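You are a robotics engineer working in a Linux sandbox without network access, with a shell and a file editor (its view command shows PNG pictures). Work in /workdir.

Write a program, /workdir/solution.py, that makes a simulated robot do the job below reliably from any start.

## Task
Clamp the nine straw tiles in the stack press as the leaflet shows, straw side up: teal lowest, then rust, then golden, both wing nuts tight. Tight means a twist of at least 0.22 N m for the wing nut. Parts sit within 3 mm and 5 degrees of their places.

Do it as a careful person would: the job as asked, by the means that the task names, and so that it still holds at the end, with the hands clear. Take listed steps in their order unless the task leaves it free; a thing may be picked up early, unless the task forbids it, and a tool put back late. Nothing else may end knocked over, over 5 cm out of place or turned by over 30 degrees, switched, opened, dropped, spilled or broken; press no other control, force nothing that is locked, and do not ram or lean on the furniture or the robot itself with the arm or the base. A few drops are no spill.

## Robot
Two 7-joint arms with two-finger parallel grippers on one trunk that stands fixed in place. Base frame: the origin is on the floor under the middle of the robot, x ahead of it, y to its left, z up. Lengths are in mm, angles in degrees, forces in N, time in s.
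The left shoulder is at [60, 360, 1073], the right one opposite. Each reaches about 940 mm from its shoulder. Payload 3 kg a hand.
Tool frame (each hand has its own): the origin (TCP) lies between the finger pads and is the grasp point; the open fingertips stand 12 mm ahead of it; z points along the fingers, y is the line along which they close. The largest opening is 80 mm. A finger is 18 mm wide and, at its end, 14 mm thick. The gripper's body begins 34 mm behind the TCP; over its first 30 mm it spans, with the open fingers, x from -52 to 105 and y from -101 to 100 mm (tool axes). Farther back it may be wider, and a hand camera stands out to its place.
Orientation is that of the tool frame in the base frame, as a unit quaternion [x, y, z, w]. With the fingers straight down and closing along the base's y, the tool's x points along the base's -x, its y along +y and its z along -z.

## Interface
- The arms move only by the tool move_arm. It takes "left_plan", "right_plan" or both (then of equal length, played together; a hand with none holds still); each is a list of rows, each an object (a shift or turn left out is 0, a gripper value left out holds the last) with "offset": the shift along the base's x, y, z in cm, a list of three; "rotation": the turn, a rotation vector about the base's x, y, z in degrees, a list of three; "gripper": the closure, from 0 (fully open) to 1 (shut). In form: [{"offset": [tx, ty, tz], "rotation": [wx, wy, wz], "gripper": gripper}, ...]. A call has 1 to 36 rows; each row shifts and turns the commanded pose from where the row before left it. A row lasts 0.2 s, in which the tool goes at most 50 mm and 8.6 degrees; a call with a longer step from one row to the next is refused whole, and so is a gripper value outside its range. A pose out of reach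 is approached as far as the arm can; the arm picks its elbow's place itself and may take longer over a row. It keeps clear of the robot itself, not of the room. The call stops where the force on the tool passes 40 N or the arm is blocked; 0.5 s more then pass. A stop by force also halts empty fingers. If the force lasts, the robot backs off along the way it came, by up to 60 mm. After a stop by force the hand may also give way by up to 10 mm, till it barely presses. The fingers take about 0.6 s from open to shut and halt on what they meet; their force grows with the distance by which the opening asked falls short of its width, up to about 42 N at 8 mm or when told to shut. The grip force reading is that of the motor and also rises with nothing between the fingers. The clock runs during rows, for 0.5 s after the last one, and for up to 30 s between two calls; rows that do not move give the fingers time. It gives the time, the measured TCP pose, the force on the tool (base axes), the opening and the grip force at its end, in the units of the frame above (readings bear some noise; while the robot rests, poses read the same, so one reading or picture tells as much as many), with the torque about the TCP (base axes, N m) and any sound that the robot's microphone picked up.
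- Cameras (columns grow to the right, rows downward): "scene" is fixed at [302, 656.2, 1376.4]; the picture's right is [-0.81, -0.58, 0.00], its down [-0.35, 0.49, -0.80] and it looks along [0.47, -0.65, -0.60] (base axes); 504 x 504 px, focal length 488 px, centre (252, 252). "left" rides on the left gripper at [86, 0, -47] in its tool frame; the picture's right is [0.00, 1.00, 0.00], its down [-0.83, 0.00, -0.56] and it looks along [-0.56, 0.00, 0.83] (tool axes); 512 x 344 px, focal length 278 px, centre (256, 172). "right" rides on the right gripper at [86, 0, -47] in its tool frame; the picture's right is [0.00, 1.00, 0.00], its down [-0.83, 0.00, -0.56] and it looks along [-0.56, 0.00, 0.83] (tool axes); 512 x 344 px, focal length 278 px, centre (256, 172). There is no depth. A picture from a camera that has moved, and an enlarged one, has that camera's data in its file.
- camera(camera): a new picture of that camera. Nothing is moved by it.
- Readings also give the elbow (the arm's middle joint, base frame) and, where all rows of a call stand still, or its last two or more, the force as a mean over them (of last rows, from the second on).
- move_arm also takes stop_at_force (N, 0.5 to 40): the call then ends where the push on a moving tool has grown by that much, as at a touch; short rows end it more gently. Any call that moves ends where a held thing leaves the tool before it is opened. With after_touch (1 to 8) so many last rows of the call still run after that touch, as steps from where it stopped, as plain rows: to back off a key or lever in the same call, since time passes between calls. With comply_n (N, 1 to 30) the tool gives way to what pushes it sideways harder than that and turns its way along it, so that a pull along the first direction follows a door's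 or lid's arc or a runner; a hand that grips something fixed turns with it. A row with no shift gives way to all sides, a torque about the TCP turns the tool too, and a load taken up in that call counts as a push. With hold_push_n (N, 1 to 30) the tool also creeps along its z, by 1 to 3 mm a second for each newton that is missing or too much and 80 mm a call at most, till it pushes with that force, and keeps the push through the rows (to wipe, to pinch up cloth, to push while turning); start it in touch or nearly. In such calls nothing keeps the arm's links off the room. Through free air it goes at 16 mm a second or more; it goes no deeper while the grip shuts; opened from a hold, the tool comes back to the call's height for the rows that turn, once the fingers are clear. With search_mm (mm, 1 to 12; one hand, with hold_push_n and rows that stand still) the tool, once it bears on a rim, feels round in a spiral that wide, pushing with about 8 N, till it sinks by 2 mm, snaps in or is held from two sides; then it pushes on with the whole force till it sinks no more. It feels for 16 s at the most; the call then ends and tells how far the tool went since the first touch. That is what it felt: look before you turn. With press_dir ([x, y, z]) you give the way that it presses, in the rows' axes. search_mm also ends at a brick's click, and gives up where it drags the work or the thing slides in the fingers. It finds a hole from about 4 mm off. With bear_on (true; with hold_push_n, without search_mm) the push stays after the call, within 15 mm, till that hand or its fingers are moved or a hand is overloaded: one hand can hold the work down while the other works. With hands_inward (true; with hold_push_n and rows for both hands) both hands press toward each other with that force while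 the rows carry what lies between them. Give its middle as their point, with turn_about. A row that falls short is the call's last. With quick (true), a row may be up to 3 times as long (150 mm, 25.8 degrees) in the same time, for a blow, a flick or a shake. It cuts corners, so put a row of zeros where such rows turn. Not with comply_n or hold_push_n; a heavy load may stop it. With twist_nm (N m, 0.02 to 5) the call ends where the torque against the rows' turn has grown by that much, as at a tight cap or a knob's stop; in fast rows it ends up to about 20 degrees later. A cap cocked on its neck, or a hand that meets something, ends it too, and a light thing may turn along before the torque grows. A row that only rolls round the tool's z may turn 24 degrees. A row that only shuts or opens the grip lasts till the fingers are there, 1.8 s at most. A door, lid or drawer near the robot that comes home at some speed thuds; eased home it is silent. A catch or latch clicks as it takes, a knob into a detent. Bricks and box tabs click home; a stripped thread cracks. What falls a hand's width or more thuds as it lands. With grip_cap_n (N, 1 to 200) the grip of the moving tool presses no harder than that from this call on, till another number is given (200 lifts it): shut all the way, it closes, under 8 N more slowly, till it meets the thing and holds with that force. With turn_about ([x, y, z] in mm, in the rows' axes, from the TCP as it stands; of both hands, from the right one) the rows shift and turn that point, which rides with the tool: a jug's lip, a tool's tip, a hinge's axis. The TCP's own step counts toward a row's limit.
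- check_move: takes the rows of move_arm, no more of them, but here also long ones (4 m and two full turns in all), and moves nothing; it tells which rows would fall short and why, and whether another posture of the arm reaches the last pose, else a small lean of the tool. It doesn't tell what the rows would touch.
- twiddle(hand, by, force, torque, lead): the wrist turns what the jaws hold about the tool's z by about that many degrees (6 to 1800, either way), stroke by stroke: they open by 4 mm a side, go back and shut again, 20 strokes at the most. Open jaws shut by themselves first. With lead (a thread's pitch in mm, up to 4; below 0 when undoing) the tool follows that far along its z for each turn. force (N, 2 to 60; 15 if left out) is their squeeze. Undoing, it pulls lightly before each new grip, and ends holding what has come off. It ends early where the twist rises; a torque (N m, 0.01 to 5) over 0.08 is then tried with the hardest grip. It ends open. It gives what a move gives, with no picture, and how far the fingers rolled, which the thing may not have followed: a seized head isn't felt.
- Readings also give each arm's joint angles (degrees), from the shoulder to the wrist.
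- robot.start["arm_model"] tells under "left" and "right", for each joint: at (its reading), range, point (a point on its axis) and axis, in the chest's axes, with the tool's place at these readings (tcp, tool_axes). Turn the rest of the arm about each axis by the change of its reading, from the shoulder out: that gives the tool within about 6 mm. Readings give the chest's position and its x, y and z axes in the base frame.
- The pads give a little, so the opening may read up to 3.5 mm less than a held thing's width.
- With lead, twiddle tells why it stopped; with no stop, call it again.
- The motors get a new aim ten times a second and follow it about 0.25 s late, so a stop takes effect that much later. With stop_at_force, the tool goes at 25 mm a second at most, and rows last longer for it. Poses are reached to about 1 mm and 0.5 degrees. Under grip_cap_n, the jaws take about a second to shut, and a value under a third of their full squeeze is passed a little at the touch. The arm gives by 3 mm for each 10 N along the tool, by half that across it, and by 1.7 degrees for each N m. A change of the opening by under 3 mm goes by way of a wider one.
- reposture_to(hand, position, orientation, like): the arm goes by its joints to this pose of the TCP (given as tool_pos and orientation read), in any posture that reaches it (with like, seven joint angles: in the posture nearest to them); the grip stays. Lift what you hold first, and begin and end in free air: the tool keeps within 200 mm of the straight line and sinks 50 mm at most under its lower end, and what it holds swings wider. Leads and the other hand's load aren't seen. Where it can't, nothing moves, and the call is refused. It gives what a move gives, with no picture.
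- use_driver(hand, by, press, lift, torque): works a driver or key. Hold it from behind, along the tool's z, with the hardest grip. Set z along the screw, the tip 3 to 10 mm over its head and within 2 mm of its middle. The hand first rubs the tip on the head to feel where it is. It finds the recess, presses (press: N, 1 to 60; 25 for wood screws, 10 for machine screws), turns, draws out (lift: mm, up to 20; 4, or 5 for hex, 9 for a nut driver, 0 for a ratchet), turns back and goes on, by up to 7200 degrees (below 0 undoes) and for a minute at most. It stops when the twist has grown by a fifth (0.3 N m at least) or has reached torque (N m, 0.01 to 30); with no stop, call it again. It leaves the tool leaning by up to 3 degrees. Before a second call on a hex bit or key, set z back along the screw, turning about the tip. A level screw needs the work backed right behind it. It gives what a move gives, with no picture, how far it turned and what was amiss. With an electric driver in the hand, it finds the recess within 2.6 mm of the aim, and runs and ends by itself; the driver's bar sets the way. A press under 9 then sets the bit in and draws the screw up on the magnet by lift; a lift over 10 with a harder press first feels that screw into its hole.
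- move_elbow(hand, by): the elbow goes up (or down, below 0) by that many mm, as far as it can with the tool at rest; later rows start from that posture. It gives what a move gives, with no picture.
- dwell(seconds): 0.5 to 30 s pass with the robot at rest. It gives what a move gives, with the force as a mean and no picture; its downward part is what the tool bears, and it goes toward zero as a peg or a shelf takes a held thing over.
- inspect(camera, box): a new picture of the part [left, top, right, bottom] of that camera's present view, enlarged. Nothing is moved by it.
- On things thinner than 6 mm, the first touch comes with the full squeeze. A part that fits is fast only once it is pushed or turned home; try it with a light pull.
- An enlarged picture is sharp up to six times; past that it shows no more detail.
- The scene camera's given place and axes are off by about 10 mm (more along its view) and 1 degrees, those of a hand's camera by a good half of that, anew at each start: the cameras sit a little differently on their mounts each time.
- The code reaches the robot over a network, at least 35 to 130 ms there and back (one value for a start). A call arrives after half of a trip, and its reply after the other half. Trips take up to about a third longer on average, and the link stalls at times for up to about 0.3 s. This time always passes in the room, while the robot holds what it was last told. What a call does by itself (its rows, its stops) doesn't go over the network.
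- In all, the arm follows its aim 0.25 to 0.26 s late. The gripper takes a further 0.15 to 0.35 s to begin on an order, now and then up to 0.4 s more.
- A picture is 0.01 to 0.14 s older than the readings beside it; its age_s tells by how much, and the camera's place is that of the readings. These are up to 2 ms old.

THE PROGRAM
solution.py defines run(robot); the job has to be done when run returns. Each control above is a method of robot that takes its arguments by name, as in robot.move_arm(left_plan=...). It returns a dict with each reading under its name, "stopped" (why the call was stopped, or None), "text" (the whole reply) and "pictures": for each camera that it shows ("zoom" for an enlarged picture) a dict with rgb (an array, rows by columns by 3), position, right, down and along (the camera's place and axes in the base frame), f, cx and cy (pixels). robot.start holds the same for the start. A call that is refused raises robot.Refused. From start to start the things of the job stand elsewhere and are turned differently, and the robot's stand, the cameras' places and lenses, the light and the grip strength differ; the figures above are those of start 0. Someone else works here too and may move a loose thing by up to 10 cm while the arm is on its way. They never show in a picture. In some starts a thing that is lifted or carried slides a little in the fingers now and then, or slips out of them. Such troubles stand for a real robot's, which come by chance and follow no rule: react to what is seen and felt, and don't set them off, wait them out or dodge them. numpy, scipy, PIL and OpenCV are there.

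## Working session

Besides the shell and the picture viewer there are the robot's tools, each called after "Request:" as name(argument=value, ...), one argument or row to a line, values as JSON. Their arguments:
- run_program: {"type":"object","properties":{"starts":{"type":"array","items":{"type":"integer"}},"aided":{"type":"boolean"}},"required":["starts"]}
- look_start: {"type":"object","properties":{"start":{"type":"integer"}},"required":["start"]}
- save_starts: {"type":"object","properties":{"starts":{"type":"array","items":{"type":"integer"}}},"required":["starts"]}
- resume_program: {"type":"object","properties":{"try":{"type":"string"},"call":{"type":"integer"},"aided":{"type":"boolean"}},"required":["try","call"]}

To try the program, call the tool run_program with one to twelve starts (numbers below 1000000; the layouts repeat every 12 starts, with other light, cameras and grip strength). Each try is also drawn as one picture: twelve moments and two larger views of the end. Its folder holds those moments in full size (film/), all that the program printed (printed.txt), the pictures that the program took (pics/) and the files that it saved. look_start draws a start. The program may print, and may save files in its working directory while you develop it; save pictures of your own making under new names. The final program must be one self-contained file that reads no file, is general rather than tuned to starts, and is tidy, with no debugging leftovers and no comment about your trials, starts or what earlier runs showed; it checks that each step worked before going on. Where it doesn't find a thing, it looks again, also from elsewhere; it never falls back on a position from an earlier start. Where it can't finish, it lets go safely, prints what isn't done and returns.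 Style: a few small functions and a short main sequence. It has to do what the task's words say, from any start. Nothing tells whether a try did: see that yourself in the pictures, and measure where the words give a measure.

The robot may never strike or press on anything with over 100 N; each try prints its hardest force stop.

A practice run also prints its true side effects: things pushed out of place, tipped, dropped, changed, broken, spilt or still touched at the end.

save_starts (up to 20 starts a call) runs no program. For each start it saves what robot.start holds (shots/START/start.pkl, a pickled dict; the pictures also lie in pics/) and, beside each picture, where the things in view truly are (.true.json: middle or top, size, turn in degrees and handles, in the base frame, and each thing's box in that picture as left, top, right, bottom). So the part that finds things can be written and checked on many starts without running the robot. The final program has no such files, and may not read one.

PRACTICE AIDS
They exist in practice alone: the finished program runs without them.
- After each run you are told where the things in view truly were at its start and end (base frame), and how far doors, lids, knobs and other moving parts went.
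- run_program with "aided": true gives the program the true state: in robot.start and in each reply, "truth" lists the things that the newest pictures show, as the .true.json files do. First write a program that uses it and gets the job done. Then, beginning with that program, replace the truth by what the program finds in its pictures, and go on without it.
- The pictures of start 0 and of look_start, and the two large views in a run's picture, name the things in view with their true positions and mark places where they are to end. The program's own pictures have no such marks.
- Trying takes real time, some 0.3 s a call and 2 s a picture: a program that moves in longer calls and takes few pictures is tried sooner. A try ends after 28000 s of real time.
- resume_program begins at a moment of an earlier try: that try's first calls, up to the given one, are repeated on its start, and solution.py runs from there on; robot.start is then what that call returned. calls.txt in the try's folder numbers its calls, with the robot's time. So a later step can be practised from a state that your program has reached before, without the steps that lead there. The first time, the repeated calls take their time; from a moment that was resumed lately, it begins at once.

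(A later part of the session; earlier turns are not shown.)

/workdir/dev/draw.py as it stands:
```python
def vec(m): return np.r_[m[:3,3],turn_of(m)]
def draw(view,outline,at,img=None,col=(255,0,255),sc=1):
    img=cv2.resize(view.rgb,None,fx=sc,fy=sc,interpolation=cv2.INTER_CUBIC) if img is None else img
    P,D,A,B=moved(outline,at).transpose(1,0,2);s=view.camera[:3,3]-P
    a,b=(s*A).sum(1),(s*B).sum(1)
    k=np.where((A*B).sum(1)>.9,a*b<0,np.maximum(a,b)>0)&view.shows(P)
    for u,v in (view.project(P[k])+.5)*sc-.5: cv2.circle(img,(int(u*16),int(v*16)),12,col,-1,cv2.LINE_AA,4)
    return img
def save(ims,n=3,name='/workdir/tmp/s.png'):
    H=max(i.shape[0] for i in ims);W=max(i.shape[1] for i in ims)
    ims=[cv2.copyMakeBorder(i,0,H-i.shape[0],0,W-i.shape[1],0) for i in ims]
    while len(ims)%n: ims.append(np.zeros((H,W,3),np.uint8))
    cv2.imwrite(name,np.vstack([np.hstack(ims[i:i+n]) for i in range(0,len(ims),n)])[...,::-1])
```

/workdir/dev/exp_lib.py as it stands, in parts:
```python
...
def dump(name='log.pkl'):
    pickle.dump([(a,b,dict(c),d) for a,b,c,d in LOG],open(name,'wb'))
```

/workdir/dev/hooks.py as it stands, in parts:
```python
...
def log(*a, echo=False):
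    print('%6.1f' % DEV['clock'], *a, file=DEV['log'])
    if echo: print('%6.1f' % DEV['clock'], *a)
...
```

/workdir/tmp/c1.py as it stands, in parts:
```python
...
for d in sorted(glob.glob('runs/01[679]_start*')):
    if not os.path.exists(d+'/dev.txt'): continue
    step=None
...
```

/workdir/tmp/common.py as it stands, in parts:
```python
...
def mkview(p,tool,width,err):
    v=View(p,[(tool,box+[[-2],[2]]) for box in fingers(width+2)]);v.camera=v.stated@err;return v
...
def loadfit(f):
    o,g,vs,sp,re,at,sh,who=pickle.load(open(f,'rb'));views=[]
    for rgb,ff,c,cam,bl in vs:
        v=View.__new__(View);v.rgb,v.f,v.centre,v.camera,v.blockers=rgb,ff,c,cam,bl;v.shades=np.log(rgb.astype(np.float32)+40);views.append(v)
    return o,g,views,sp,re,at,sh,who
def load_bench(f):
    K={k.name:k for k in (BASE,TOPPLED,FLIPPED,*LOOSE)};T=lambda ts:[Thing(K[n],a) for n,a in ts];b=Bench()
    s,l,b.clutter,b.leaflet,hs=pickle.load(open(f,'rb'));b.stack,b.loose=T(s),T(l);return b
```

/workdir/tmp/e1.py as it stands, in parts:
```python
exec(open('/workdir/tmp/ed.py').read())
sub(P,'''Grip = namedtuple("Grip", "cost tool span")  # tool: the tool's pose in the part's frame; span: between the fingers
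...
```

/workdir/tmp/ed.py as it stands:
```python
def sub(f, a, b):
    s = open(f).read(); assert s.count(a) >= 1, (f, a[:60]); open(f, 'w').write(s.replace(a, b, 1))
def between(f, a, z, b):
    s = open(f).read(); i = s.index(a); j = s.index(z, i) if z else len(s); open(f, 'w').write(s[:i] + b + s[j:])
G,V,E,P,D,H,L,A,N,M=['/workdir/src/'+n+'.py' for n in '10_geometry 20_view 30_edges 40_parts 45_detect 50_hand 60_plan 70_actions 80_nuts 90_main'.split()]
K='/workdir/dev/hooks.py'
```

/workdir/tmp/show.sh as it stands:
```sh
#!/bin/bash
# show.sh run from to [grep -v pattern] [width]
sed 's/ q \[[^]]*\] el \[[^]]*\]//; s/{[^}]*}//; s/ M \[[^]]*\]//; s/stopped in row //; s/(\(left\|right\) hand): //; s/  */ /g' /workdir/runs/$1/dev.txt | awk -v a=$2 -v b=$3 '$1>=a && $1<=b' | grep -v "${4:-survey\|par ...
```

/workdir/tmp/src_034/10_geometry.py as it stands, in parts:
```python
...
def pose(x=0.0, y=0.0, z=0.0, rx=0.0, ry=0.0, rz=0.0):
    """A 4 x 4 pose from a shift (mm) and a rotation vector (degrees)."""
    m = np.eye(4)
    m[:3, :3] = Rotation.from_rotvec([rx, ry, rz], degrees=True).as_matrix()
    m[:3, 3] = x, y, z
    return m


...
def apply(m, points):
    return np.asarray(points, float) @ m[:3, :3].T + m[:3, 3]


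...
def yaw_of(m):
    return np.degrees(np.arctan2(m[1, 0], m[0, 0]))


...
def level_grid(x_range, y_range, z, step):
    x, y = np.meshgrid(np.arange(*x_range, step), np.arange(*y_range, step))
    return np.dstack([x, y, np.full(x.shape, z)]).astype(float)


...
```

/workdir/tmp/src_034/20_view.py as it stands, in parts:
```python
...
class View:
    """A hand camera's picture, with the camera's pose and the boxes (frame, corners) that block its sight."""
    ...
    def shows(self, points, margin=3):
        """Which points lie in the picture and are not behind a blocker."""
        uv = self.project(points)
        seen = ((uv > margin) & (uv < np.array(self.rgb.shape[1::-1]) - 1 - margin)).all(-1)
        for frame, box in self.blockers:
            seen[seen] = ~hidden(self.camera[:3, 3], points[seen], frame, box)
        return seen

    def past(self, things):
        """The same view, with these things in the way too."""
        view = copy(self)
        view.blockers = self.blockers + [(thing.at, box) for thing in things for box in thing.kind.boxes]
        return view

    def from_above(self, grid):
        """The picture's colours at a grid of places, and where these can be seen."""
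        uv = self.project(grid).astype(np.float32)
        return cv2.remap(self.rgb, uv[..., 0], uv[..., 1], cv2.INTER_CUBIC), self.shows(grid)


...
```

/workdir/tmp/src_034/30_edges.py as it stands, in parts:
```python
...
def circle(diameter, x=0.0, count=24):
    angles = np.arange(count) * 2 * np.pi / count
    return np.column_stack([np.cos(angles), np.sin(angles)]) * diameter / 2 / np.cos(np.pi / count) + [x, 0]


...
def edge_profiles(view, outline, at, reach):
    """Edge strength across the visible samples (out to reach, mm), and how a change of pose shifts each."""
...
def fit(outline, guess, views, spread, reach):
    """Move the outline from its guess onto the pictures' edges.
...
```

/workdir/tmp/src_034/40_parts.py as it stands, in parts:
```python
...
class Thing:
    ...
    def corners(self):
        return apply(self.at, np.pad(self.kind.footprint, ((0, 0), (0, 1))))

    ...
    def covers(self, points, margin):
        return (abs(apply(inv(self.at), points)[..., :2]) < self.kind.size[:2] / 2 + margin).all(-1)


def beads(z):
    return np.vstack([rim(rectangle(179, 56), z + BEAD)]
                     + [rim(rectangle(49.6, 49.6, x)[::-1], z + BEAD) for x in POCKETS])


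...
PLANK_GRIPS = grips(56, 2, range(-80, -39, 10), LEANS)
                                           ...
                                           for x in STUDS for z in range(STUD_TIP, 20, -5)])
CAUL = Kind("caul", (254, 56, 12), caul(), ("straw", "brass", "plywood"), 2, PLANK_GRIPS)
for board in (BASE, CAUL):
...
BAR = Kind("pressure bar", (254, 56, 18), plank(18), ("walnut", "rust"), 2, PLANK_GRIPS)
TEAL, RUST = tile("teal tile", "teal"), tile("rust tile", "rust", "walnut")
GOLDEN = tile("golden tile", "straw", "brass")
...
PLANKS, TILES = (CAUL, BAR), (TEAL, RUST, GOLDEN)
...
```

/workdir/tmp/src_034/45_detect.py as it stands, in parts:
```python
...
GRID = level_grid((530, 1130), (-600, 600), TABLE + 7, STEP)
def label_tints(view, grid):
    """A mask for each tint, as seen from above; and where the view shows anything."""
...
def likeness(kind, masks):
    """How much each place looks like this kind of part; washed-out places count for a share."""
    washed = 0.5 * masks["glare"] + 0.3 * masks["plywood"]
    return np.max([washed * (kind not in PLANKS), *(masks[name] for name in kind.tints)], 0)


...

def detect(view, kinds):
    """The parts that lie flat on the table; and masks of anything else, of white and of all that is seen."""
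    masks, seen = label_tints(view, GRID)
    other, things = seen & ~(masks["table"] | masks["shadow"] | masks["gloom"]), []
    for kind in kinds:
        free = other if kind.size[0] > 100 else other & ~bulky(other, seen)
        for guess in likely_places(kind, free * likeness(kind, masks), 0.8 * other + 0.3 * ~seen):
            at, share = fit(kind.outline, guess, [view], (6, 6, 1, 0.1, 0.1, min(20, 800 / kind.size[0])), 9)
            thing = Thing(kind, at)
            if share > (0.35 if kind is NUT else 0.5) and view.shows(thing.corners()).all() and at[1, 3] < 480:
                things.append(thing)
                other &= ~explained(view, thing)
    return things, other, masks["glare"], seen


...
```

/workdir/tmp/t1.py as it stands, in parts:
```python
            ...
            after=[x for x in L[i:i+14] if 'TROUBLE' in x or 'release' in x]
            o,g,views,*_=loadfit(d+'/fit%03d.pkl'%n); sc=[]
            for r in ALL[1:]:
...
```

View /workdir/tmp/s.png

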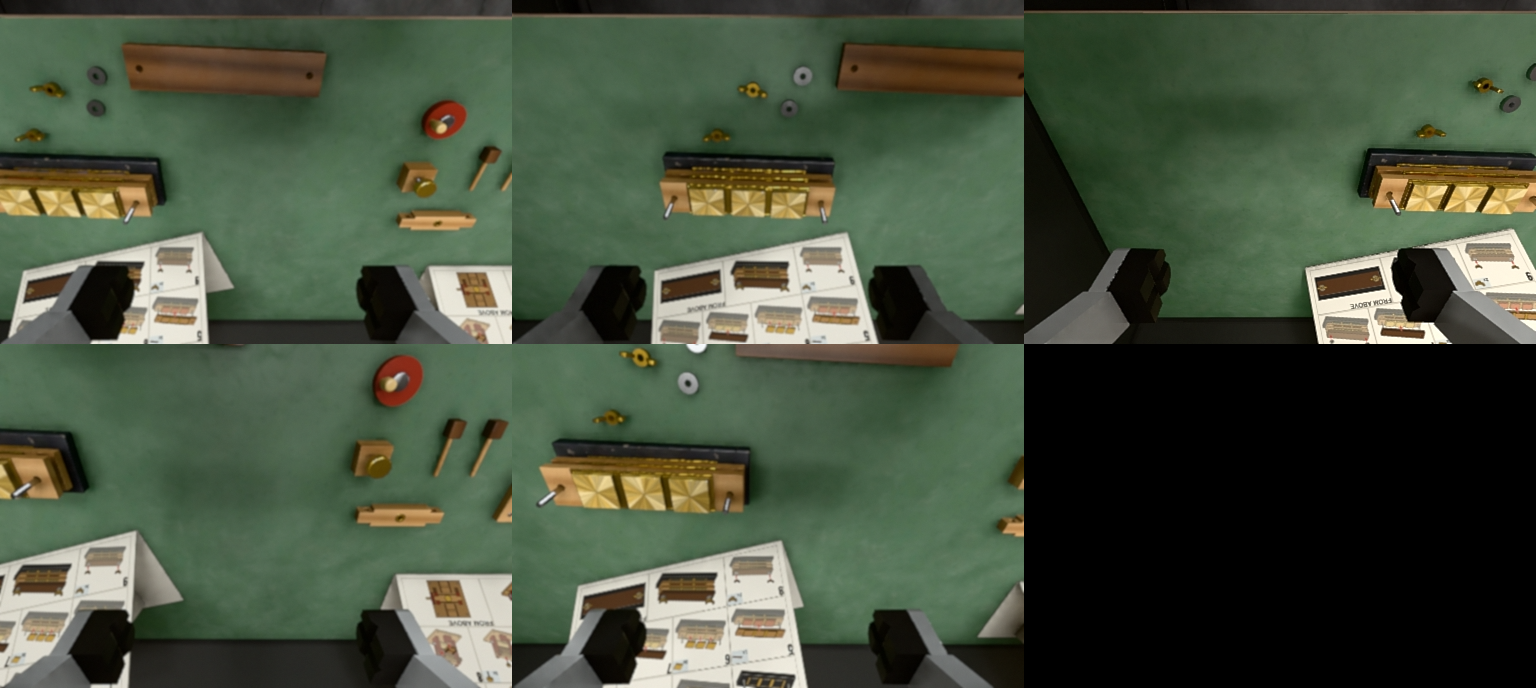

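```bash
cd /workdir && cat > tmp/marg.py <<'E'
exec(open('/workdir/tmp/common.py').read())
import os
C=np.eye(4); C[:3,:3]=Rotation.from_matrix(np.column_stack([[0,1,0],[-.8273,0,-.5619],[-.5619,0,.8273]])).as_matrix(); C[:3,3]=86,0,-47
def view(n,hs):
    p=json.load(open(n)); p['rgb']=cv2.imread(n[:-4]+'png')[...,::-1].copy()
    v=mkview(p,View(p,[]).stated@inv(C),80,np.eye(4)); e,_,he=hs['right' in n]; v.camera=he@v.stated@e; return v
def surveys(d):
    hs=pickle.load(open(d+'/state_22_0.pkl','rb'))[4]
    fs=[f for f in sorted(glob.glob(d+'/pics/*.json'),key=lambda f:int(f.split('/')[-1].split('_')[0])) if '/000_' not in f and 'true' not in f][:14]
    return [view(fs[k],hs) for k in (0,6,7,13)]
runs=[d for d in sorted(glob.glob('/workdir/runs/0[23][0-9]_start*')) if os.path.exists(d+'/state_22_0.pkl') and d.split('/')[-1]>'024' and len(glob.glob(d+'/pics/*.png'))>20]
if __name__=='__main__':
  out=[]
  for d in runs:
    b=load_bench(d+'/state_22_0.pkl')
    for v in surveys(d):
        v=v.past(b.stack); masks,seen=label_tints(v,GRID)
        for t in b.loose:
            if t.kind in PLANKS+TILES and v.shows(t.corners()).all():
                m=t.covers(GRID,-2); ks=PLANKS if t.kind in PLANKS else TILES
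                sh=[fit(k.outline,t.at,[v],(6,6,1,.1,.1,3),9)[1] for k in PLANKS] if t.kind in PLANKS else []
                out.append((t.kind.name,[likeness(k,masks)[m].mean() for k in ks]+sh,d[-11:]))
  pickle.dump(out,open('/workdir/tmp/marg.pkl','wb')); print(len(runs))
  for n in sorted({o[0] for o in out}):
    a=np.array([o[1] for o in out if o[0]==n]); print(n,len(a)); print(np.percentile(a,[0,5,50,95,100],axis=0).T)
    if a.shape[1]==4: print('share diff',np.percentile(a[:,2]-a[:,3],[0,5,50,95,100]))
E
time python3 tmp/marg.py
```

```text
8
caul 16
[[0.62 0.66 0.88 0.97 0.98]
 [0.02 0.03 0.12 0.34 0.38]
 [0.77 0.78 0.87 0.92 0.93]
 [0.72 0.72 0.78 0.88 0.91]]
share diff [-0.15 -0.11  0.1   0.2   0.21]
golden tile 44
[[0.   0.01 0.04 0.07 0.07]
 [0.   0.03 0.08 0.23 0.32]
 [0.52 0.67 0.84 0.91 0.96]]
pressure bar 15
[[0.08 0.08 0.14 0.22 0.37]
 [0.63 0.78 0.86 0.92 0.92]
 [0.55 0.56 0.61 0.65 0.66]
 [0.94 0.97 1.   1.   1.  ]]
share diff [-0.45 -0.44 -0.38 -0.33 -0.31]
rust tile 49
[[0.   0.   0.   0.   0.01]
 [0.77 0.86 0.99 1.   1.  ]
 [0.   0.   0.01 0.14 0.23]]
teal tile 52
[[0.97 0.98 1.   1.   1.  ]
 [0.   0.   0.   0.   0.  ]
 [0.   0.   0.   0.   0.  ]]
real	0m9.767s
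user	0m17.773s
sys	0m0.473s
```

Request:
save_starts(
  starts=[900,901,902,903,904,905,906,907,908,909,910,911,912,913,914,915,916,917,918,919],
)

```text
shots/900: start.pkl, pics/000_scene.true.json, pics/000_right.true.json, pics/000_left.true.json
shots/901: start.pkl, pics/000_scene.true.json, pics/000_right.true.json, pics/000_left.true.json
shots/902: start.pkl, pics/000_scene.true.json, pics/000_right.true.json, pics/000_left.true.json
shots/903: start.pkl, pics/000_scene.true.json, pics/000_right.true.json, pics/000_left.true.json
shots/904: start.pkl, pics/000_scene.true.json, pics/000_right.true.json, pics/000_left.true.json
shots/905: start.pkl, pics/000_scene.true.json, pics/000_right.true.json, pics/000_left.true.json
shots/906: start.pkl, pics/000_scene.true.json, pics/000_right.true.json, pics/000_left.true.json
shots/907: start.pkl, pics/000_scene.true.json, pics/000_right.true.json, pics/000_left.true.json
shots/908: start.pkl, pics/000_scene.true.json, pics/000_right.true.json, pics/000_left.true.json
shots/909: start.pkl, pics/000_scene.true.json, pics/000_right.true.json, pics/000_left.true.json
shots/910: start.pkl, pics/000_scene.true.json, pics/000_right.true.json, pics/000_left.true.json
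shots/911: start.pkl, pics/000_scene.true.json, pics/000_right.true.json, pics/000_left.true.json
shots/912: start.pkl, pics/000_scene.true.json, pics/000_right.true.json, pics/000_left.true.json
shots/913: start.pkl, pics/000_scene.true.json, pics/000_right.true.json, pics/000_left.true.json
shots/914: start.pkl, pics/000_scene.true.json, pics/000_right.true.json, pics/000_left.true.json
shots/915: start.pkl, pics/000_scene.true.json, pics/000_right.true.json, pics/000_left.true.json
shots/916: start.pkl, pics/000_scene.true.json, pics/000_right.true.json, pics/000_left.true.json
shots/917: start.pkl, pics/000_scene.true.json, pics/000_right.true.json, pics/000_left.true.json
shots/918: start.pkl, pics/000_scene.true.json, pics/000_right.true.json, pics/000_left.true.json
shots/919: start.pkl, pics/000_scene.true.json, pics/000_right.true.json, pics/000_left.true.json
```

```bash
cd /workdir; ls shots | tr '\n' ' '; head -c 500 shots/900/pics/000_left.true.json; echo; for d in runs/*/pics; do n=$(ls $d | wc -l); [ $n -gt 30 ] && echo -n "$d " | sed 's/runs.//; s/.pics//'; done
```

```text
0 1 10 11 12 14 19 2 3 31 4 43 5 55 6 7 8 9 900 901 902 903 904 905 906 907 908 909 910 911 912 913 914 915 916 917 918 919 {"time_s": 0.0, "things": [{"name": "iron press base", "centre": [776.0, -7.0, 795.0], "size": [270.0, 90.0, 109.0], "yaw": -92.0, "tilt": 0, "foot_top_z": [740.0, 849.0], "box": [0, 136, 174, 214]}, {"name": "teal straw tile", "centre": [756.0, -310.0, 745.0], "size": [48.0, 48.0, 10.0], "yaw": -94.0, "tilt": 0, "foot_top_z": [740.0, 750.0]}, {"name": "teal straw tile", "centre": [618.0, -102.0, 745.0], "size": [48.0, 48.0, 10.0], "yaw": -59.0, "tilt": 0, "foot_top_z": [740.0, 750.0]}, {"name":
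030_start65 030_start66 030_start68 030_start69 030_start70 030_start71 030_start72 030_start73 030_start74 030_start75 030_start76 030_start79 034_start102 034_start107 034_start113 034_start118 034_start77 034_start78 034_start80 034_start81 034_start82 034_start83 034_start84 034_start85 
```

```bash
cd /workdir && cat > tmp/tints.py <<'E'
exec(open('/workdir/tmp/common.py').read())
import os
C=np.eye(4); C[:3,:3]=Rotation.from_matrix(np.column_stack([[0,1,0],[-.8273,0,-.5619],[-.5619,0,.8273]])).as_matrix(); C[:3,3]=86,0,-47
def view(n):
    p=json.load(open(n)); p['rgb']=cv2.imread(n[:-4]+'png')[...,::-1].copy()
    return mkview(p,View(p,[]).stated@inv(C),80,np.eye(4))
KN={'teal straw tile':TEAL,'rust straw tile':RUST,'golden straw tile':GOLDEN,'beaded caul':CAUL,'dark pressure bar':BAR}
def layout(n):
    T={}
    for c in ('scene','left','right'):
        for t in json.load(open(f'/workdir/shots/{900+n%12}/pics/000_{c}.true.json'))['things']:
            if t['name'] in KN: T[tuple(t['centre'])]=Thing(KN[t['name']],pose(*t['centre'][:2],740,rz=t['yaw']))
    return list(T.values())
def allviews():
    for d in sorted(glob.glob('/workdir/shots/*')):
        for c in ('left','right'):
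            if os.path.exists(f'{d}/pics/000_{c}.png'): yield int(d.split('/')[-1]),f'{d}/pics/000_{c}.json'
    for d in sorted(glob.glob('/workdir/runs/03[04]_start*')):
        fs=[f for f in sorted(glob.glob(d+'/pics/*.json'),key=lambda f:int(f.split('/')[-1].split('_')[0])) if '/000_' not in f and 'true' not in f][:14]
        for k in (0,6,7,13): yield int(d.split('start')[-1]),fs[k]
def tints(view):
    def tint_of(colours):
        logs = np.log(colours + 8.0)
        return np.stack([logs[..., 0] - logs[..., 1], logs[..., 2] - logs[..., 1], logs[..., 1]], -1)
    pixels = tint_of(view.rgb[::4, ::4]).reshape(-1, 3)
    green = pixels[(pixels[:, :2] < -0.07).all(1)]
    table = np.median(green[green[:, 2] >= np.median(green[:, 2])], 0)
    return tint_of(view.from_above(GRID)[0]) - table,table
if __name__=='__main__':
  out=[]
  for n,f in allviews():
    v=view(f); T,tab=tints(v); masks,_=label_tints(v,GRID)
    for t in layout(n):
        if v.shows(t.corners(),8).all():
            at,sh=fit(t.kind.outline,t.at,[v],(12,12,8,.1,.1,2),14); t=Thing(t.kind,at)
            eye=v.camera[:3,3]; top=apply(at,[0,0,t.kind.size[2]]); p=eye+(top-eye)*(747-eye[2])/(top[2]-eye[2])
            m=Thing(t.kind,pose(*p,rz=yaw_of(at))).covers(GRID,-3)
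            if sh>.6: out.append((t.kind.name,[*np.median(T[m],0),likeness(t.kind,masks)[m].mean(),*tab],f[9:],T[m]))
  pickle.dump(out,open('/workdir/tmp/tints.pkl','wb'))
  im=np.full((600,1400,3),255,np.uint8); col={'caul':(0,160,255),'pressure bar':(0,0,0),'rust tile':(0,0,255),'golden tile':(0,180,0),'teal tile':(255,0,0)}
  for n in col:
    a=np.array([o[1] for o in out if o[0]==n]); print(n,len(a)); print(np.percentile(a[:,:4],[0,3,50,97,100],axis=0).T)
    for r in a:
        cv2.circle(im,(int(r[0]*500),int(100-r[1]*500)),2,col[n],-1); cv2.circle(im,(700+int(r[0]*500),int(300-r[2]*250)),2,col[n],-1)
  for x in (0,700): cv2.line(im,(x+272,0),(x+272,600),(200,200,200))
  cv2.imwrite('/workdir/tmp/s.png',im)
E
time python3 tmp/tints.py
```

```text
caul 117
[[ 0.46  0.48  0.51  0.56  0.58]
 [-0.37 -0.32 -0.21 -0.15 -0.14]
 [-0.17 -0.09  0.05  0.24  0.27]
 [ 0.42  0.58  0.83  0.97  0.98]]
pressure bar 71
[[ 0.6   0.61  0.66  0.71  0.73]
 [-0.49 -0.46 -0.36 -0.25 -0.24]
 [-0.48 -0.46 -0.41 -0.32 -0.2 ]
 [ 0.56  0.75  0.99  1.    1.  ]]
rust tile 271
[[ 0.76  0.79  0.86  0.94  0.99]
 [-0.8  -0.77 -0.43 -0.21 -0.14]
 [-0.72 -0.66 -0.31 -0.13 -0.08]
 [ 0.74  0.78  0.99  1.    1.  ]]
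golden tile 267
[[ 0.18  0.39  0.43  0.47  0.49]
 [-0.66 -0.56 -0.37 -0.22 -0.16]
 [-0.09  0.07  0.26  0.49  0.53]
 [ 0.52  0.71  0.85  0.94  0.97]]
teal tile 273
[[-0.93 -0.85 -0.63 -0.43 -0.23]
 [ 0.29  0.3   0.33  0.37  0.4 ]
 [-0.28 -0.21 -0.09  0.05  0.12]
 [ 0.38  0.97  1.    1.    1.  ]]
real	0m58.205s
user	1m52.835s
sys	0m2.037s
```

View /workdir/tmp/s.png

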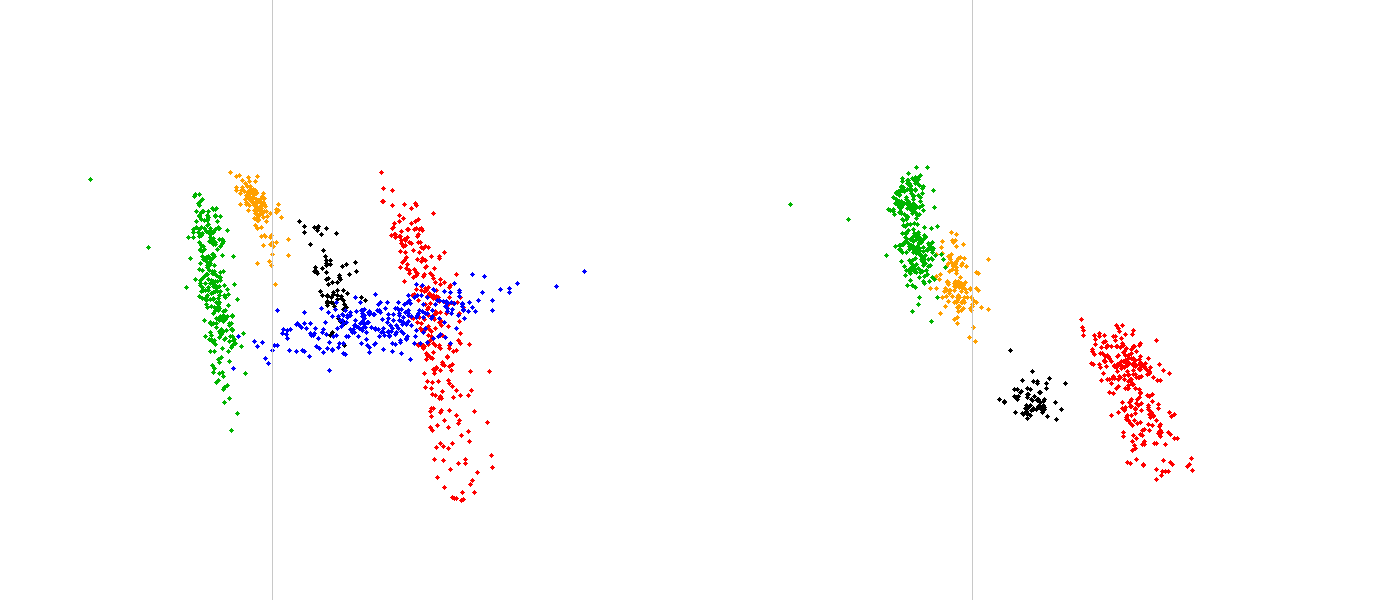

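```bash
cd /workdir; cat > tmp/beads.py <<'E'
__name__='x'; exec(open('/workdir/tmp/tints.py').read())
def mk(vs):
    r=[]
    for rgb,ff,c,cam,bl in vs:
        v=View.__new__(View);v.rgb,v.f,v.centre,v.camera,v.blockers=rgb,ff,c,cam,bl;v.shades=np.log(rgb.astype(np.float32)+40);r.append(v)
    return r
cases=[]
for n,f in allviews():
    v=view(f)
    for t in layout(n):
        if t.kind in PLANKS and v.shows(t.corners(),3).all():
            at,sh=fit(t.kind.outline,t.at,[v],(12,12,8,.1,.1,2),14)
            w=copy(v); w.camera=pose(z=740-at[2,3])@v.camera; at[2,3]=740
            if sh>.6: cases.append((t.kind.name,'far',w,at,f[9:]))
v=mk(pickle.load(open('/workdir/runs/034_start84/fallen121.pkl','rb'))[1])[0]; cases.append(('pressure bar','glare',v,detect(v,PLANKS)[0][0].at,'84'))
for d in glob.glob('/workdir/runs/034_start*'):
    for l in open(d+'/dev.txt'):
        if 'approach.refit' in l:
            o,g,vs,sp,re,at,sh,who=loadfit(d+'/fit%03d.pkl'%int(l.split()[2]))
            for k in PLANKS:
                if len(o)==len(k.outline) and re==7: cases.append((k.name,'near',vs[0],at,d[-8:]))
pickle.dump([(a,b,[(v.rgb,v.f,v.centre,v.camera,v.blockers)],at,f) for a,b,v,at,f in cases],open('/workdir/tmp/planks.pkl','wb'))
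B=beads(12); ribs=B[(abs(B[:,0,1])<22)]
print(len(B),len(ribs))
out={}
for n,how,v,at,f in cases:
    a,sc=fit(CAUL.outline,at,[v],(6,6,1,.1,.1,3),9); b,sb=fit(BAR.outline,at,[v],(6,6,1,.1,.1,3),9)
    st=edge_profiles(v,ribs,a,3)[0].max(1); raw=.02*st/(1-st)
    out.setdefault((n,how),[]).append((sc-sb,fit(ribs,a,[v],(1,1,.5,.1,.1,.1),3)[1],np.median(st),np.mean(st)))
for k,a in sorted(out.items()): print(k,len(a)); print(np.percentile(a,[0,5,50,95,100],axis=0).T)
E
time python3 tmp/beads.py; sed -n 50,60p src/30_edges.py
```

```text
362 120
('caul', 'far') 119
[[-0.14 -0.08  0.13  0.23  0.29]
 [ 0.82  0.96  1.    1.    1.  ]
 [ 0.83  0.87  0.93  0.95  0.96]
 [ 0.84  0.87  0.92  0.95  0.96]]
('caul', 'near') 25
[[0.01 0.02 0.12 0.15 0.25]
 [0.91 0.95 1.   1.   1.  ]
 [0.91 0.92 0.94 0.95 0.96]
 [0.89 0.91 0.93 0.95 0.96]]
('pressure bar', 'far') 71
[[-0.48 -0.45 -0.38 -0.3  -0.05]
 [ 0.18  0.21  0.36  0.56  0.69]
 [ 0.31  0.32  0.39  0.53  0.54]
 [ 0.31  0.33  0.39  0.51  0.53]]
('pressure bar', 'glare') 1
[[-0.47 -0.47 -0.47 -0.47 -0.47]
 [ 0.03  0.03  0.03  0.03  0.03]
 [ 0.27  0.27  0.27  0.27  0.27]
 [ 0.27  0.27  0.27  0.27  0.27]]
('pressure bar', 'near') 13
[[-0.53 -0.53 -0.49 -0.46 -0.44]
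 [ 0.02  0.03  0.08  0.2   0.23]
 [ 0.33  0.33  0.35  0.4   0.4 ]
 [ 0.34  0.35  0.36  0.41  0.41]]
    return outline


def edge_profiles(view, outline, at, reach):
    """Edge strength across the visible samples (out to reach, mm), and how a change of pose shifts each."""
    points, directions, face_a, face_b = moved(outline, at).transpose(1, 0, 2)
    sight = view.camera[:3, 3] - points
    facing = np.sort([(sight * face_a).sum(1), (sight * face_b).sum(1)], 0) / norm(sight, axis=1)
    rounded = (face_a * face_b).sum(1) > 0.9
    keep = np.where(rounded, facing.prod(0) < 0, facing[1] > 0.03) & view.shows(points)
    points, across = points[keep], np.cross(sight[keep], directions[keep])
real	0m29.074s
user	0m56.042s
sys	0m0.741s
```

```bash
cd /workdir && python3 - <<'E'
exec(open('/workdir/tmp/ed.py').read())
sub(P,'("straw", "brass", "plywood"), 2, PLANK_GRIPS)','("straw", "brass", "plywood", "walnut"), 2, PLANK_GRIPS)')
sub(D,'''def detect(view, kinds):''','''def plank_kind(view, at):
    """Which plank lies here. Their tints can be alike, but only a caul has ribs across it."""
    ribs = beads(CAUL.size[2])
    strength, _ = edge_profiles(view, ribs[abs(ribs[:, 0, 1]) < 15], at, 6)
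    return CAUL if len(strength) and strength.max(1).mean() > 0.72 else BAR


def detect(view, kinds):''')
sub(D,'''            at, share = fit(kind.outline, guess, [view], (6, 6, 1, 0.1, 0.1, min(20, 800 / kind.size[0])), 9)
            thing = Thing(kind, at)
''','''            shape = plank_kind(view, guess) if kind in PLANKS else kind
            at, share = fit(shape.outline, guess, [view], (6, 6, 1, 0.1, 0.1, min(20, 800 / kind.size[0])), 9)
            thing = Thing(shape, at)
''')
E
cat > tmp/beads2.py <<'E'
__name__='x'; exec(open('/workdir/tmp/tints.py').read())
from collections import Counter
exec('def mk'+open('/workdir/tmp/beads.py').read().split('def mk')[1].split('cases=')[0])
cal={f:mk(v)[0] for a,b,v,at,f in pickle.load(open('/workdir/tmp/planks.pkl','rb')) if b!='near'}
S=[]; pk=plank_kind
def plank_kind(view,at):
    r=beads(12); S.append(edge_profiles(view,r[abs(r[:,0,1])<15],at,6)[0].max(1).mean()); return pk(view,at)
c=Counter()
for n,f in allviews():
    v=cal.get(f[9:]) or view(f); T=[t for t in layout(n) if t.kind in PLANKS]; got=detect(v,PLANKS)[0]
    for g in got:
        m=[t for t in T if norm(t.at[:2,3]-g.at[:2,3])<20]; key=(g.kind.name,m[0].kind.name if m else 'FALSE'); c[key]+=1
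        if key[0]!=key[1]: print(f,key,g.at[:2,3])
    for t in T:
        if v.shows(t.corners(),8).all() and not any(norm(t.at[:2,3]-g.at[:2,3])<20 for g in got): c['missed',t.kind.name]+=1; print('missed',f)
print(c,[t.kind.name for t in detect(cal['84'],PLANKS)[0]]); S=np.array(S); print(S[S<.72].max(),S[S>.72].min())
E
python3 tmp/beads2.py | tail; tmp/show.sh 034_start82 225 345 "park\|survey\|feel_wall\|\.go\|settle\|set_width\|rise" 125 | grep -v "^[ 0-9.]* WALL" | awk '!/fit/ || ++n%2==0' | head -40
```

```text
missed /workdir/shots/55/pics/000_left.json
missed /workdir/shots/7/pics/000_left.json
missed /workdir/shots/9/pics/000_left.json
/workdir/shots/912/pics/000_left.json ('pressure bar', 'FALSE') [853.68 289.19]
/workdir/runs/030_start66/pics/005_left.json ('pressure bar', 'FALSE') [652.73 224.75]
/workdir/runs/034_start85/pics/005_left.json ('pressure bar', 'FALSE') [871.1  279.46]
missed /workdir/runs/034_start85/pics/005_left.json
Counter({('caul', 'caul'): 119, ('pressure bar', 'pressure bar'): 66, ('missed', 'pressure bar'): 4, ('pressure bar', 'FALSE'): 3}) ['pressure bar']
0.7143210971961703 0.7208548625802991
 225.3 fit 26 approach.refit change [-0.3, 0.21, -0.84, 0.01, 0.01, -0.18] share 0.95 at [ 719.3 -268.8 739.2 -0. 0. 92.9]
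 225.3 carry teal tile right 15 [ 719.3 -267.7 755.4 92.9 -5. -0. ] [772.1 -44.1 778.5 93.1 -5. -0. ]
 230.7 r take.move 10 [ 720.5 -269.1 754.9 93. -5.2 -0.1] w 58.0 F [-0.2 0.3 -0. ] 
 233.7 r take.shut_on 4 [ 719.7 -267.3 754.8 93. -5.2 -0.1] w 47.1 F [0. 0.1 0.2] 
 240.8 fit 28 check_load.refit change [0.58, 0.41, -2.51, -0.11, -2.56, 0.33] share 0.85 at [772.8 -44.6 804.8 1.8 -2.2 93.2]
 240.8 fit 30 measure_stack.refit change [0.0, 0.16, -0.22, -0.0, -0.0, 0.04] share 0.95 at [768.8 14.8 740.1 -0. -0. 93.1]
 250.2 r seat.bear_down 30 [772.9 -44.2 781. 92.9 -5.2 0.2] w 46.7 F [-0.7 -0.5 3.4] 
 259.9 short teal tile 3.2 False
 263.1 fit 32 check_load.refit change [-0.26, 0.47, -1.28, -0.21, -1.35, 0.29] share 0.87 at [770.9 -46.1 805.3 0.8 -1.3 93.2
 263.1 fit 34 measure_stack.refit change [0.03, -0.04, -0.38, 0.0, -0.0, -0.03] share 0.96 at [768.8 14.8 739.6 0. 0. 93.1]
 272.6 r seat.bear_down 30 [772.9 -43.8 780.3 93.3 -4.9 -0.2] w 46.7 F [-1.9 -0.6 4.1] 
 283.4 short teal tile 3.5 False
 286.6 fit 36 check_load.refit change [-0.38, 0.66, -1.24, -0.19, -0.67, 0.13] share 0.79 at [772.1 -45.2 805.8 0.7 -0.7 93. 
 286.6 fit 38 measure_stack.refit change [-0.0, -0.05, 0.08, 0.0, 0.0, 0.03] share 0.96 at [768.9 14.8 739.7 0. 0. 93.1]
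 294.9 r seat.bear_down 30 [771.8 -43.4 779.9 93.4 -5.4 0. ] w 46.7 F [-0.1 -1.4 3.3] 
 303.3 short teal tile 3.0 False
 303.3 TROUBLE the teal tile does not go down
 313.4 r set_down.bear_down 18 [ 689.1 -270.2 758. 92.9 -4.9 -0.1] w 47.0 F [ 0. -0. 1.6] 
 328.1 STEP 22 -60
 337.2 fit 40 approach.refit change [-0.04, 0.79, -0.57, -0.01, 0.01, 0.14] share 0.95 at [ 688.8 -271.2 739.2 -0. 0. 3.4]
 337.2 carry teal tile right 15 [ 688.8 -270.2 755.5 93.4 -5. -0. ] [772.1 -44.1 778. 93.1 -5. -0. ]
 343.8 r take.move 10 [ 688.6 -269.5 755.2 93.6 -5.1 0.4] w 57.9 F [-0.1 -0.2 -0. ] 
```

```bash
cd /workdir && cat > tmp/beads3.py <<'E'
__name__='x'; exec(open('/workdir/tmp/tints.py').read())
exec('def mk'+open('/workdir/tmp/beads.py').read().split('def mk')[1].split('cases=')[0])
cal={f:mk(v)[0] for a,b,v,at,f in pickle.load(open('/workdir/tmp/planks.pkl','rb')) if b!='near'}
ims=[]
for n,f in [(912,'shots/912/pics/000_left.json'),(66,'runs/030_start66/pics/005_left.json'),(85,'runs/034_start85/pics/005_left.json'),(55,'shots/55/pics/000_left.json')]:
    v=cal.get(f) or view('/workdir/'+f)
    print(f,[t.at[:2,3] for t in layout(n) if t.kind in PLANKS],(v.camera-v.stated)[2,3] if hasattr(v,'stated') else v.camera[2,3]-view('/workdir/'+f).camera[2,3])
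    for tints in (("straw", "brass", "plywood"),("straw", "brass", "plywood","walnut")):
        CAUL.tints=tints; got=detect(v,PLANKS)[0]; print('  ',[(t.kind.name,t.at[:2,3]) for t in got])
    w=copy(v)
    for t in got: w.rgb=draw(w,t.kind.outline,t.at,sc=1)
    ims.append(w.rgb[...,::-1])
cv2.imwrite('/workdir/tmp/s.png',np.vstack([np.hstack(ims[:2]),np.hstack(ims[2:])]))
E
python3 tmp/beads3.py
```

```text
shots/912/pics/000_left.json [array([589., 235.]), array([731., 317.]), array([833., 302.])] 4.940658033719046
   [('caul', array([731.68, 316.63])), ('caul', array([588.37, 234.55]))]
   [('caul', array([588.37, 234.55])), ('caul', array([731.68, 316.63])), ('pressure bar', array([853.68, 289.19]))]
runs/030_start66/pics/005_left.json [array([652., 267.]), array([762., 279.]), array([879., 322.])] 11.008495136916736
   [('pressure bar', array([877.61, 323.52]))]
   [('pressure bar', array([652.73, 224.75])), ('pressure bar', array([877.52, 323.48]))]
runs/034_start85/pics/005_left.json [array([651., 263.]), array([747., 291.]), array([895., 284.])] -3.2768764984516565
   [('pressure bar', array([871.12, 279.52]))]
   [('pressure bar', array([871.1 , 279.46]))]
shots/55/pics/000_left.json [array([651., 301.]), array([744., 343.]), array([909., 298.])] 2.6011059186280363
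   []
   []
```

View /workdir/tmp/s.png

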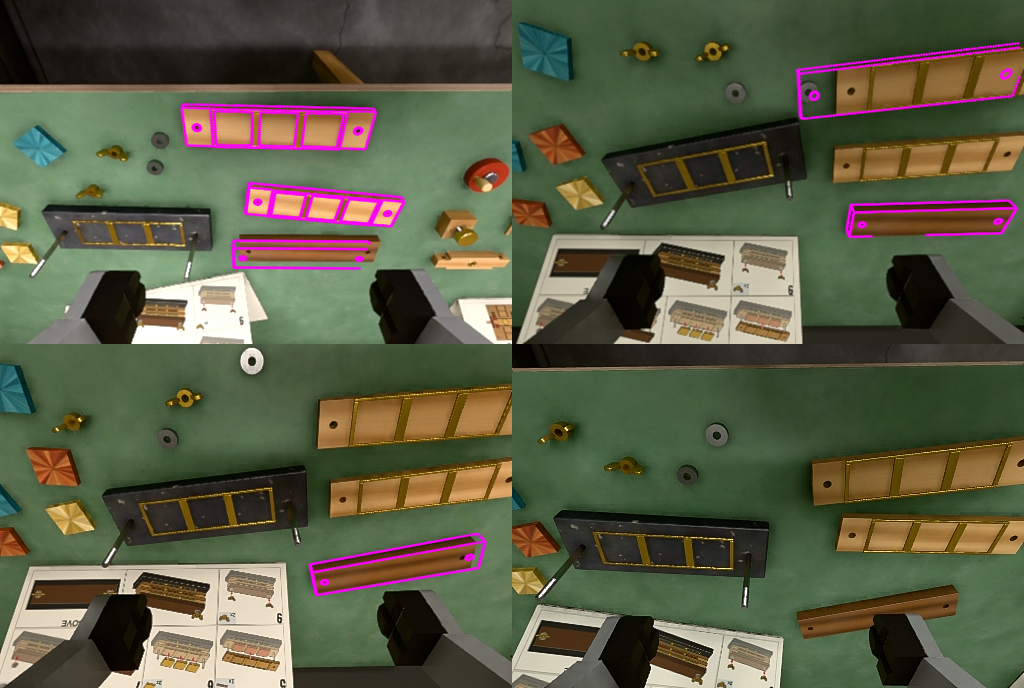

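```bash
cd /workdir && python3 - <<'E'
exec(open('/workdir/tmp/ed.py').read())
sub(D,'''    ribs = beads(CAUL.size[2])
    strength, _ = edge_profiles(view, ribs[abs(ribs[:, 0, 1]) < 15], at, 6)
''','''    ribs = CAUL.outline[(abs(CAUL.outline[:, 0, :2]) < (30, 15)).all(1)]
    strength, _ = edge_profiles(view, ribs, at, 30)
''')
sub('/workdir/tmp/beads2.py','r[abs(r[:,0,1])<15],at,6','r[(abs(r[:,0,:2])<(30,15)).all(1)],at,30')
sub('/workdir/tmp/beads2.py','print(S[S<.72].max(),S[S>.72].min())','print(np.histogram(S[S>0],np.arange(.2,1.01,.05))[0])')
E
python3 tmp/beads2.py 2>&1 | tail -9
```

```text
/workdir/runs/030_start79/pics/005_left.json ('caul', 'pressure bar') [912.13 306.67]
/workdir/runs/034_start102/pics/006_left.json ('caul', 'pressure bar') [873.87 327.75]
/workdir/runs/034_start77/pics/005_left.json ('caul', 'pressure bar') [840.09 298.26]
/workdir/runs/034_start78/pics/005_left.json ('caul', 'pressure bar') [881.   327.75]
/workdir/runs/034_start82/pics/006_left.json ('caul', 'pressure bar') [844.23 317.73]
/workdir/runs/034_start85/pics/005_left.json ('pressure bar', 'FALSE') [871.1  279.46]
missed /workdir/runs/034_start85/pics/005_left.json
Counter({('caul', 'caul'): 119, ('pressure bar', 'pressure bar'): 53, ('caul', 'pressure bar'): 12, ('missed', 'pressure bar'): 4, ('pressure bar', 'FALSE'): 2, ('caul', 'FALSE'): 1}) ['pressure bar']
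[  0   0   0   1   2  24  11   7   9   9  22  11   1  30 134   9]
```

```bash
cd /workdir && python3 - <<'E'
exec(open('/workdir/tmp/ed.py').read())
between(D,'    ribs = CAUL.outline[','\n\ndef detect','''    strip = apply(at, level_grid((-70, 70), (-6, 7), CAUL.size[2], 1))
    shades = np.log(view.from_above(strip)[0].mean(0) + 40)
    return CAUL if norm(shades[5:] - shades[:-5], axis=1).max() > 0.2 else BAR
''')
between('/workdir/tmp/beads2.py','    r=beads(12)','c=Counter','''    s=np.log(view.from_above(apply(at, level_grid((-70, 70), (-6, 7), 12, 1)))[0].mean(0)+40); d=norm(s[5:]-s[:-5],axis=1)
    m=[t for t in T if t.covers(at[:3,3],0)]
    if m: S.append((m[0].kind is CAUL,d.max(),np.percentile(d,90)))
    return pk(view,at)
''')
between('/workdir/tmp/beads2.py','print(np.histogram',None,'print([np.percentile(S[S[:,0]==k,1:],[0,3,50,97,100],axis=0).T for k in (0,1)])\n')
E
python3 tmp/beads2.py 2>&1 | tail -12
```

```text
missed /workdir/shots/55/pics/000_left.json
missed /workdir/shots/7/pics/000_left.json
missed /workdir/shots/9/pics/000_left.json
/workdir/shots/912/pics/000_left.json ('pressure bar', 'FALSE') [853.68 289.19]
/workdir/runs/034_start85/pics/005_left.json ('pressure bar', 'FALSE') [871.1  279.46]
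missed /workdir/runs/034_start85/pics/005_left.json
Counter({('caul', 'caul'): 119, ('pressure bar', 'pressure bar'): 66, ('missed', 'pressure bar'): 4, ('pressure bar', 'FALSE'): 2}) ['pressure bar']
[array([[0.05, 0.05, 0.07, 0.09, 1.21],
       [0.03, 0.04, 0.04, 0.05, 0.36]]), array([[0.51, 0.59, 1.04, 1.75, 1.88],
       [0.35, 0.41, 0.69, 1.06, 1.23]])]
```

```bash
cd /workdir && python3 - <<'E'
exec(open('/workdir/tmp/ed.py').read())
between(D,'    strip = apply(at','\n\ndef detect','''    colours, seen = view.from_above(apply(at, level_grid((-70, 70), (-6, 7), CAUL.size[2], 1)))
    shades = np.log(colours.mean(0)[seen.all(0)] + 40)
    return CAUL if (norm(shades[5:] - shades[:-5], axis=1) > 0.2).sum() > 10 else BAR
''')
E
python3 tmp/beads2.py 2>&1 | tail -9 | head -7; grep -c "stand up" runs/034_start1??/dev.txt; grep -h "TROUBLE\|stand up\|put right\|SOUND\|dropped\|GOT\| drag " runs/034_start118/dev.txt runs/034_start113/dev.txt runs/034_start107/dev.txt | cut -c1-90 | sed 's/  */ /g' | head -70
```

```text
missed /workdir/shots/7/pics/000_left.json
missed /workdir/shots/9/pics/000_left.json
/workdir/shots/912/pics/000_left.json ('pressure bar', 'FALSE') [853.68 289.19]
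/workdir/runs/034_start85/pics/005_left.json ('pressure bar', 'FALSE') [871.1  279.46]
missed /workdir/runs/034_start85/pics/005_left.json
Counter({('caul', 'caul'): 119, ('pressure bar', 'pressure bar'): 66, ('missed', 'pressure bar'): 4, ('pressure bar', 'FALSE'): 2}) ['pressure bar']
[array([[0.05, 0.05, 0.07, 0.09, 1.21],
runs/034_start102/dev.txt:4
runs/034_start107/dev.txt:5
runs/034_start113/dev.txt:5
runs/034_start118/dev.txt:4
 259.7 GOT IT 0
 262.6 dropped 0
 295.3 put right toppled wing nut [ 571.4 -120. 740. -0. 0. 90.9]
 315.4 stand up
 341.1 put right wing nut [ 771.6 -20.5 809.7 -0. -0. -107. ]
 391.9 GOT IT 1
 395.0 dropped 1
 418.4 put right toppled wing nut [ 632. -106.9 739.9 0. -0. -69.8]
 457.2 put right toppled wing nut [599.5 119.5 740. 0. 0. -87.1]
 478.6 TROUBLE the toppled wing nut was missed
 518.1 GOT IT 2
 521.4 dropped 2
 542.0 put right toppled wing nut [598.6 152. 740. 0. -0. -20.8]
 556.0 stand up
 581.5 put right wing nut [768. 49.4 809.7 0. 0. -67. ]
 588.2 put right wing nut [ 766.7 50.3 810.4 -0. 0. -110.5]
 601.1 SOUND 0.0, 1.0, 0.0], [0.0, 0.0, 1.0]] heard: thud
 601.1 TROUBLE the wing nut has slipped out
 669.0 GOT IT 3
 671.7 dropped 3
 699.1 put right toppled wing nut [631.4 -48.7 740. 0. -0. -44.2]
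 715.1 stand up
 737.5 put right wing nut [768. 49.4 809.7 0. 0. -67. ]
 744.2 put right wing nut [ 767.6 51.3 810.4 -0. 0. -110.2]
 791.6 TROUBLE the wing nut has slipped out
 824.1 GOT IT 4
 827.2 dropped 4
 845.9 put right toppled wing nut [572.4 134.5 740. -0. -0. 64.1]
 860.2 stand up
 886.0 put right wing nut [768. 49.4 809.7 0. 0. -67. ]
 928.4 GOT IT 5
 262.8 GOT IT 0
 265.5 dropped 0
 289.3 put right toppled wing nut [584.2 11.6 740. -0. -0. 20.1]
 308.7 stand up
 333.5 put right wing nut [786.1 19.2 811.4 0. 0. -77.7]
 349.5 put right wing nut [788. 19.7 812.4 0. -0. -96.7]
 408.2 GOT IT 1
 411.1 dropped 1
 434.2 put right toppled wing nut [642.7 186.7 740. 0. -0. -71.7]
 450.1 stand up
 473.9 put right wing nut [786.1 19.2 811.4 0. 0. -77.7]
 531.8 TROUBLE the wing nut is not where it was
 611.4 GOT IT 2
 614.6 dropped 2
 642.0 put right toppled wing nut [599.6 15.1 739.9 -0. -0. 61.5]
 662.4 stand up
 686.7 put right wing nut [786.1 19.2 811.4 0. 0. -77.7]
 701.3 put right wing nut [786.9 18.8 812.5 0. -0. -96.5]
 757.6 GOT IT 3
 760.4 dropped 3
 781.2 put right toppled wing nut [633.3 197.1 740. 0. -0. -39.7]
 796.5 stand up
 819.7 put right wing nut [786.1 19.2 811.4 0. 0. -77.7]
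 835.3 put right wing nut [787.6 17.7 811.8 0. -0. -58.2]
 891.7 GOT IT 4
 894.6 dropped 4
 927.7 put right toppled wing nut [570.9 -43.6 740. 0. 0. 70.1]
 943.4 stand up
 970.7 put right wing nut [786.1 19.2 811.4 0. 0. -77.7]
 986.7 put right wing nut [787.8 18.6 812. 0. -0. -57.7]
1041.3 GOT IT 5
 171.9 SOUND 0.0012], [0.0009, -0.0012, 1.0]] heard: thud stopped in row 9 (left hand): th
 171.9 TROUBLE the left hand did not get where it should (stopped in row 9 (left hand): th
 314.3 GOT IT 0
 316.9 dropped 0
 334.9 put right toppled wing nut [570.3 -60. 740. -0. -0. 57.4]
 356.7 stand up
 385.5 put right wing nut [763.1 38.9 810.9 0. 0. -62.1]
 392.2 put right wing nut [762.9 38.7 812. -0. -0. -43.4]
```

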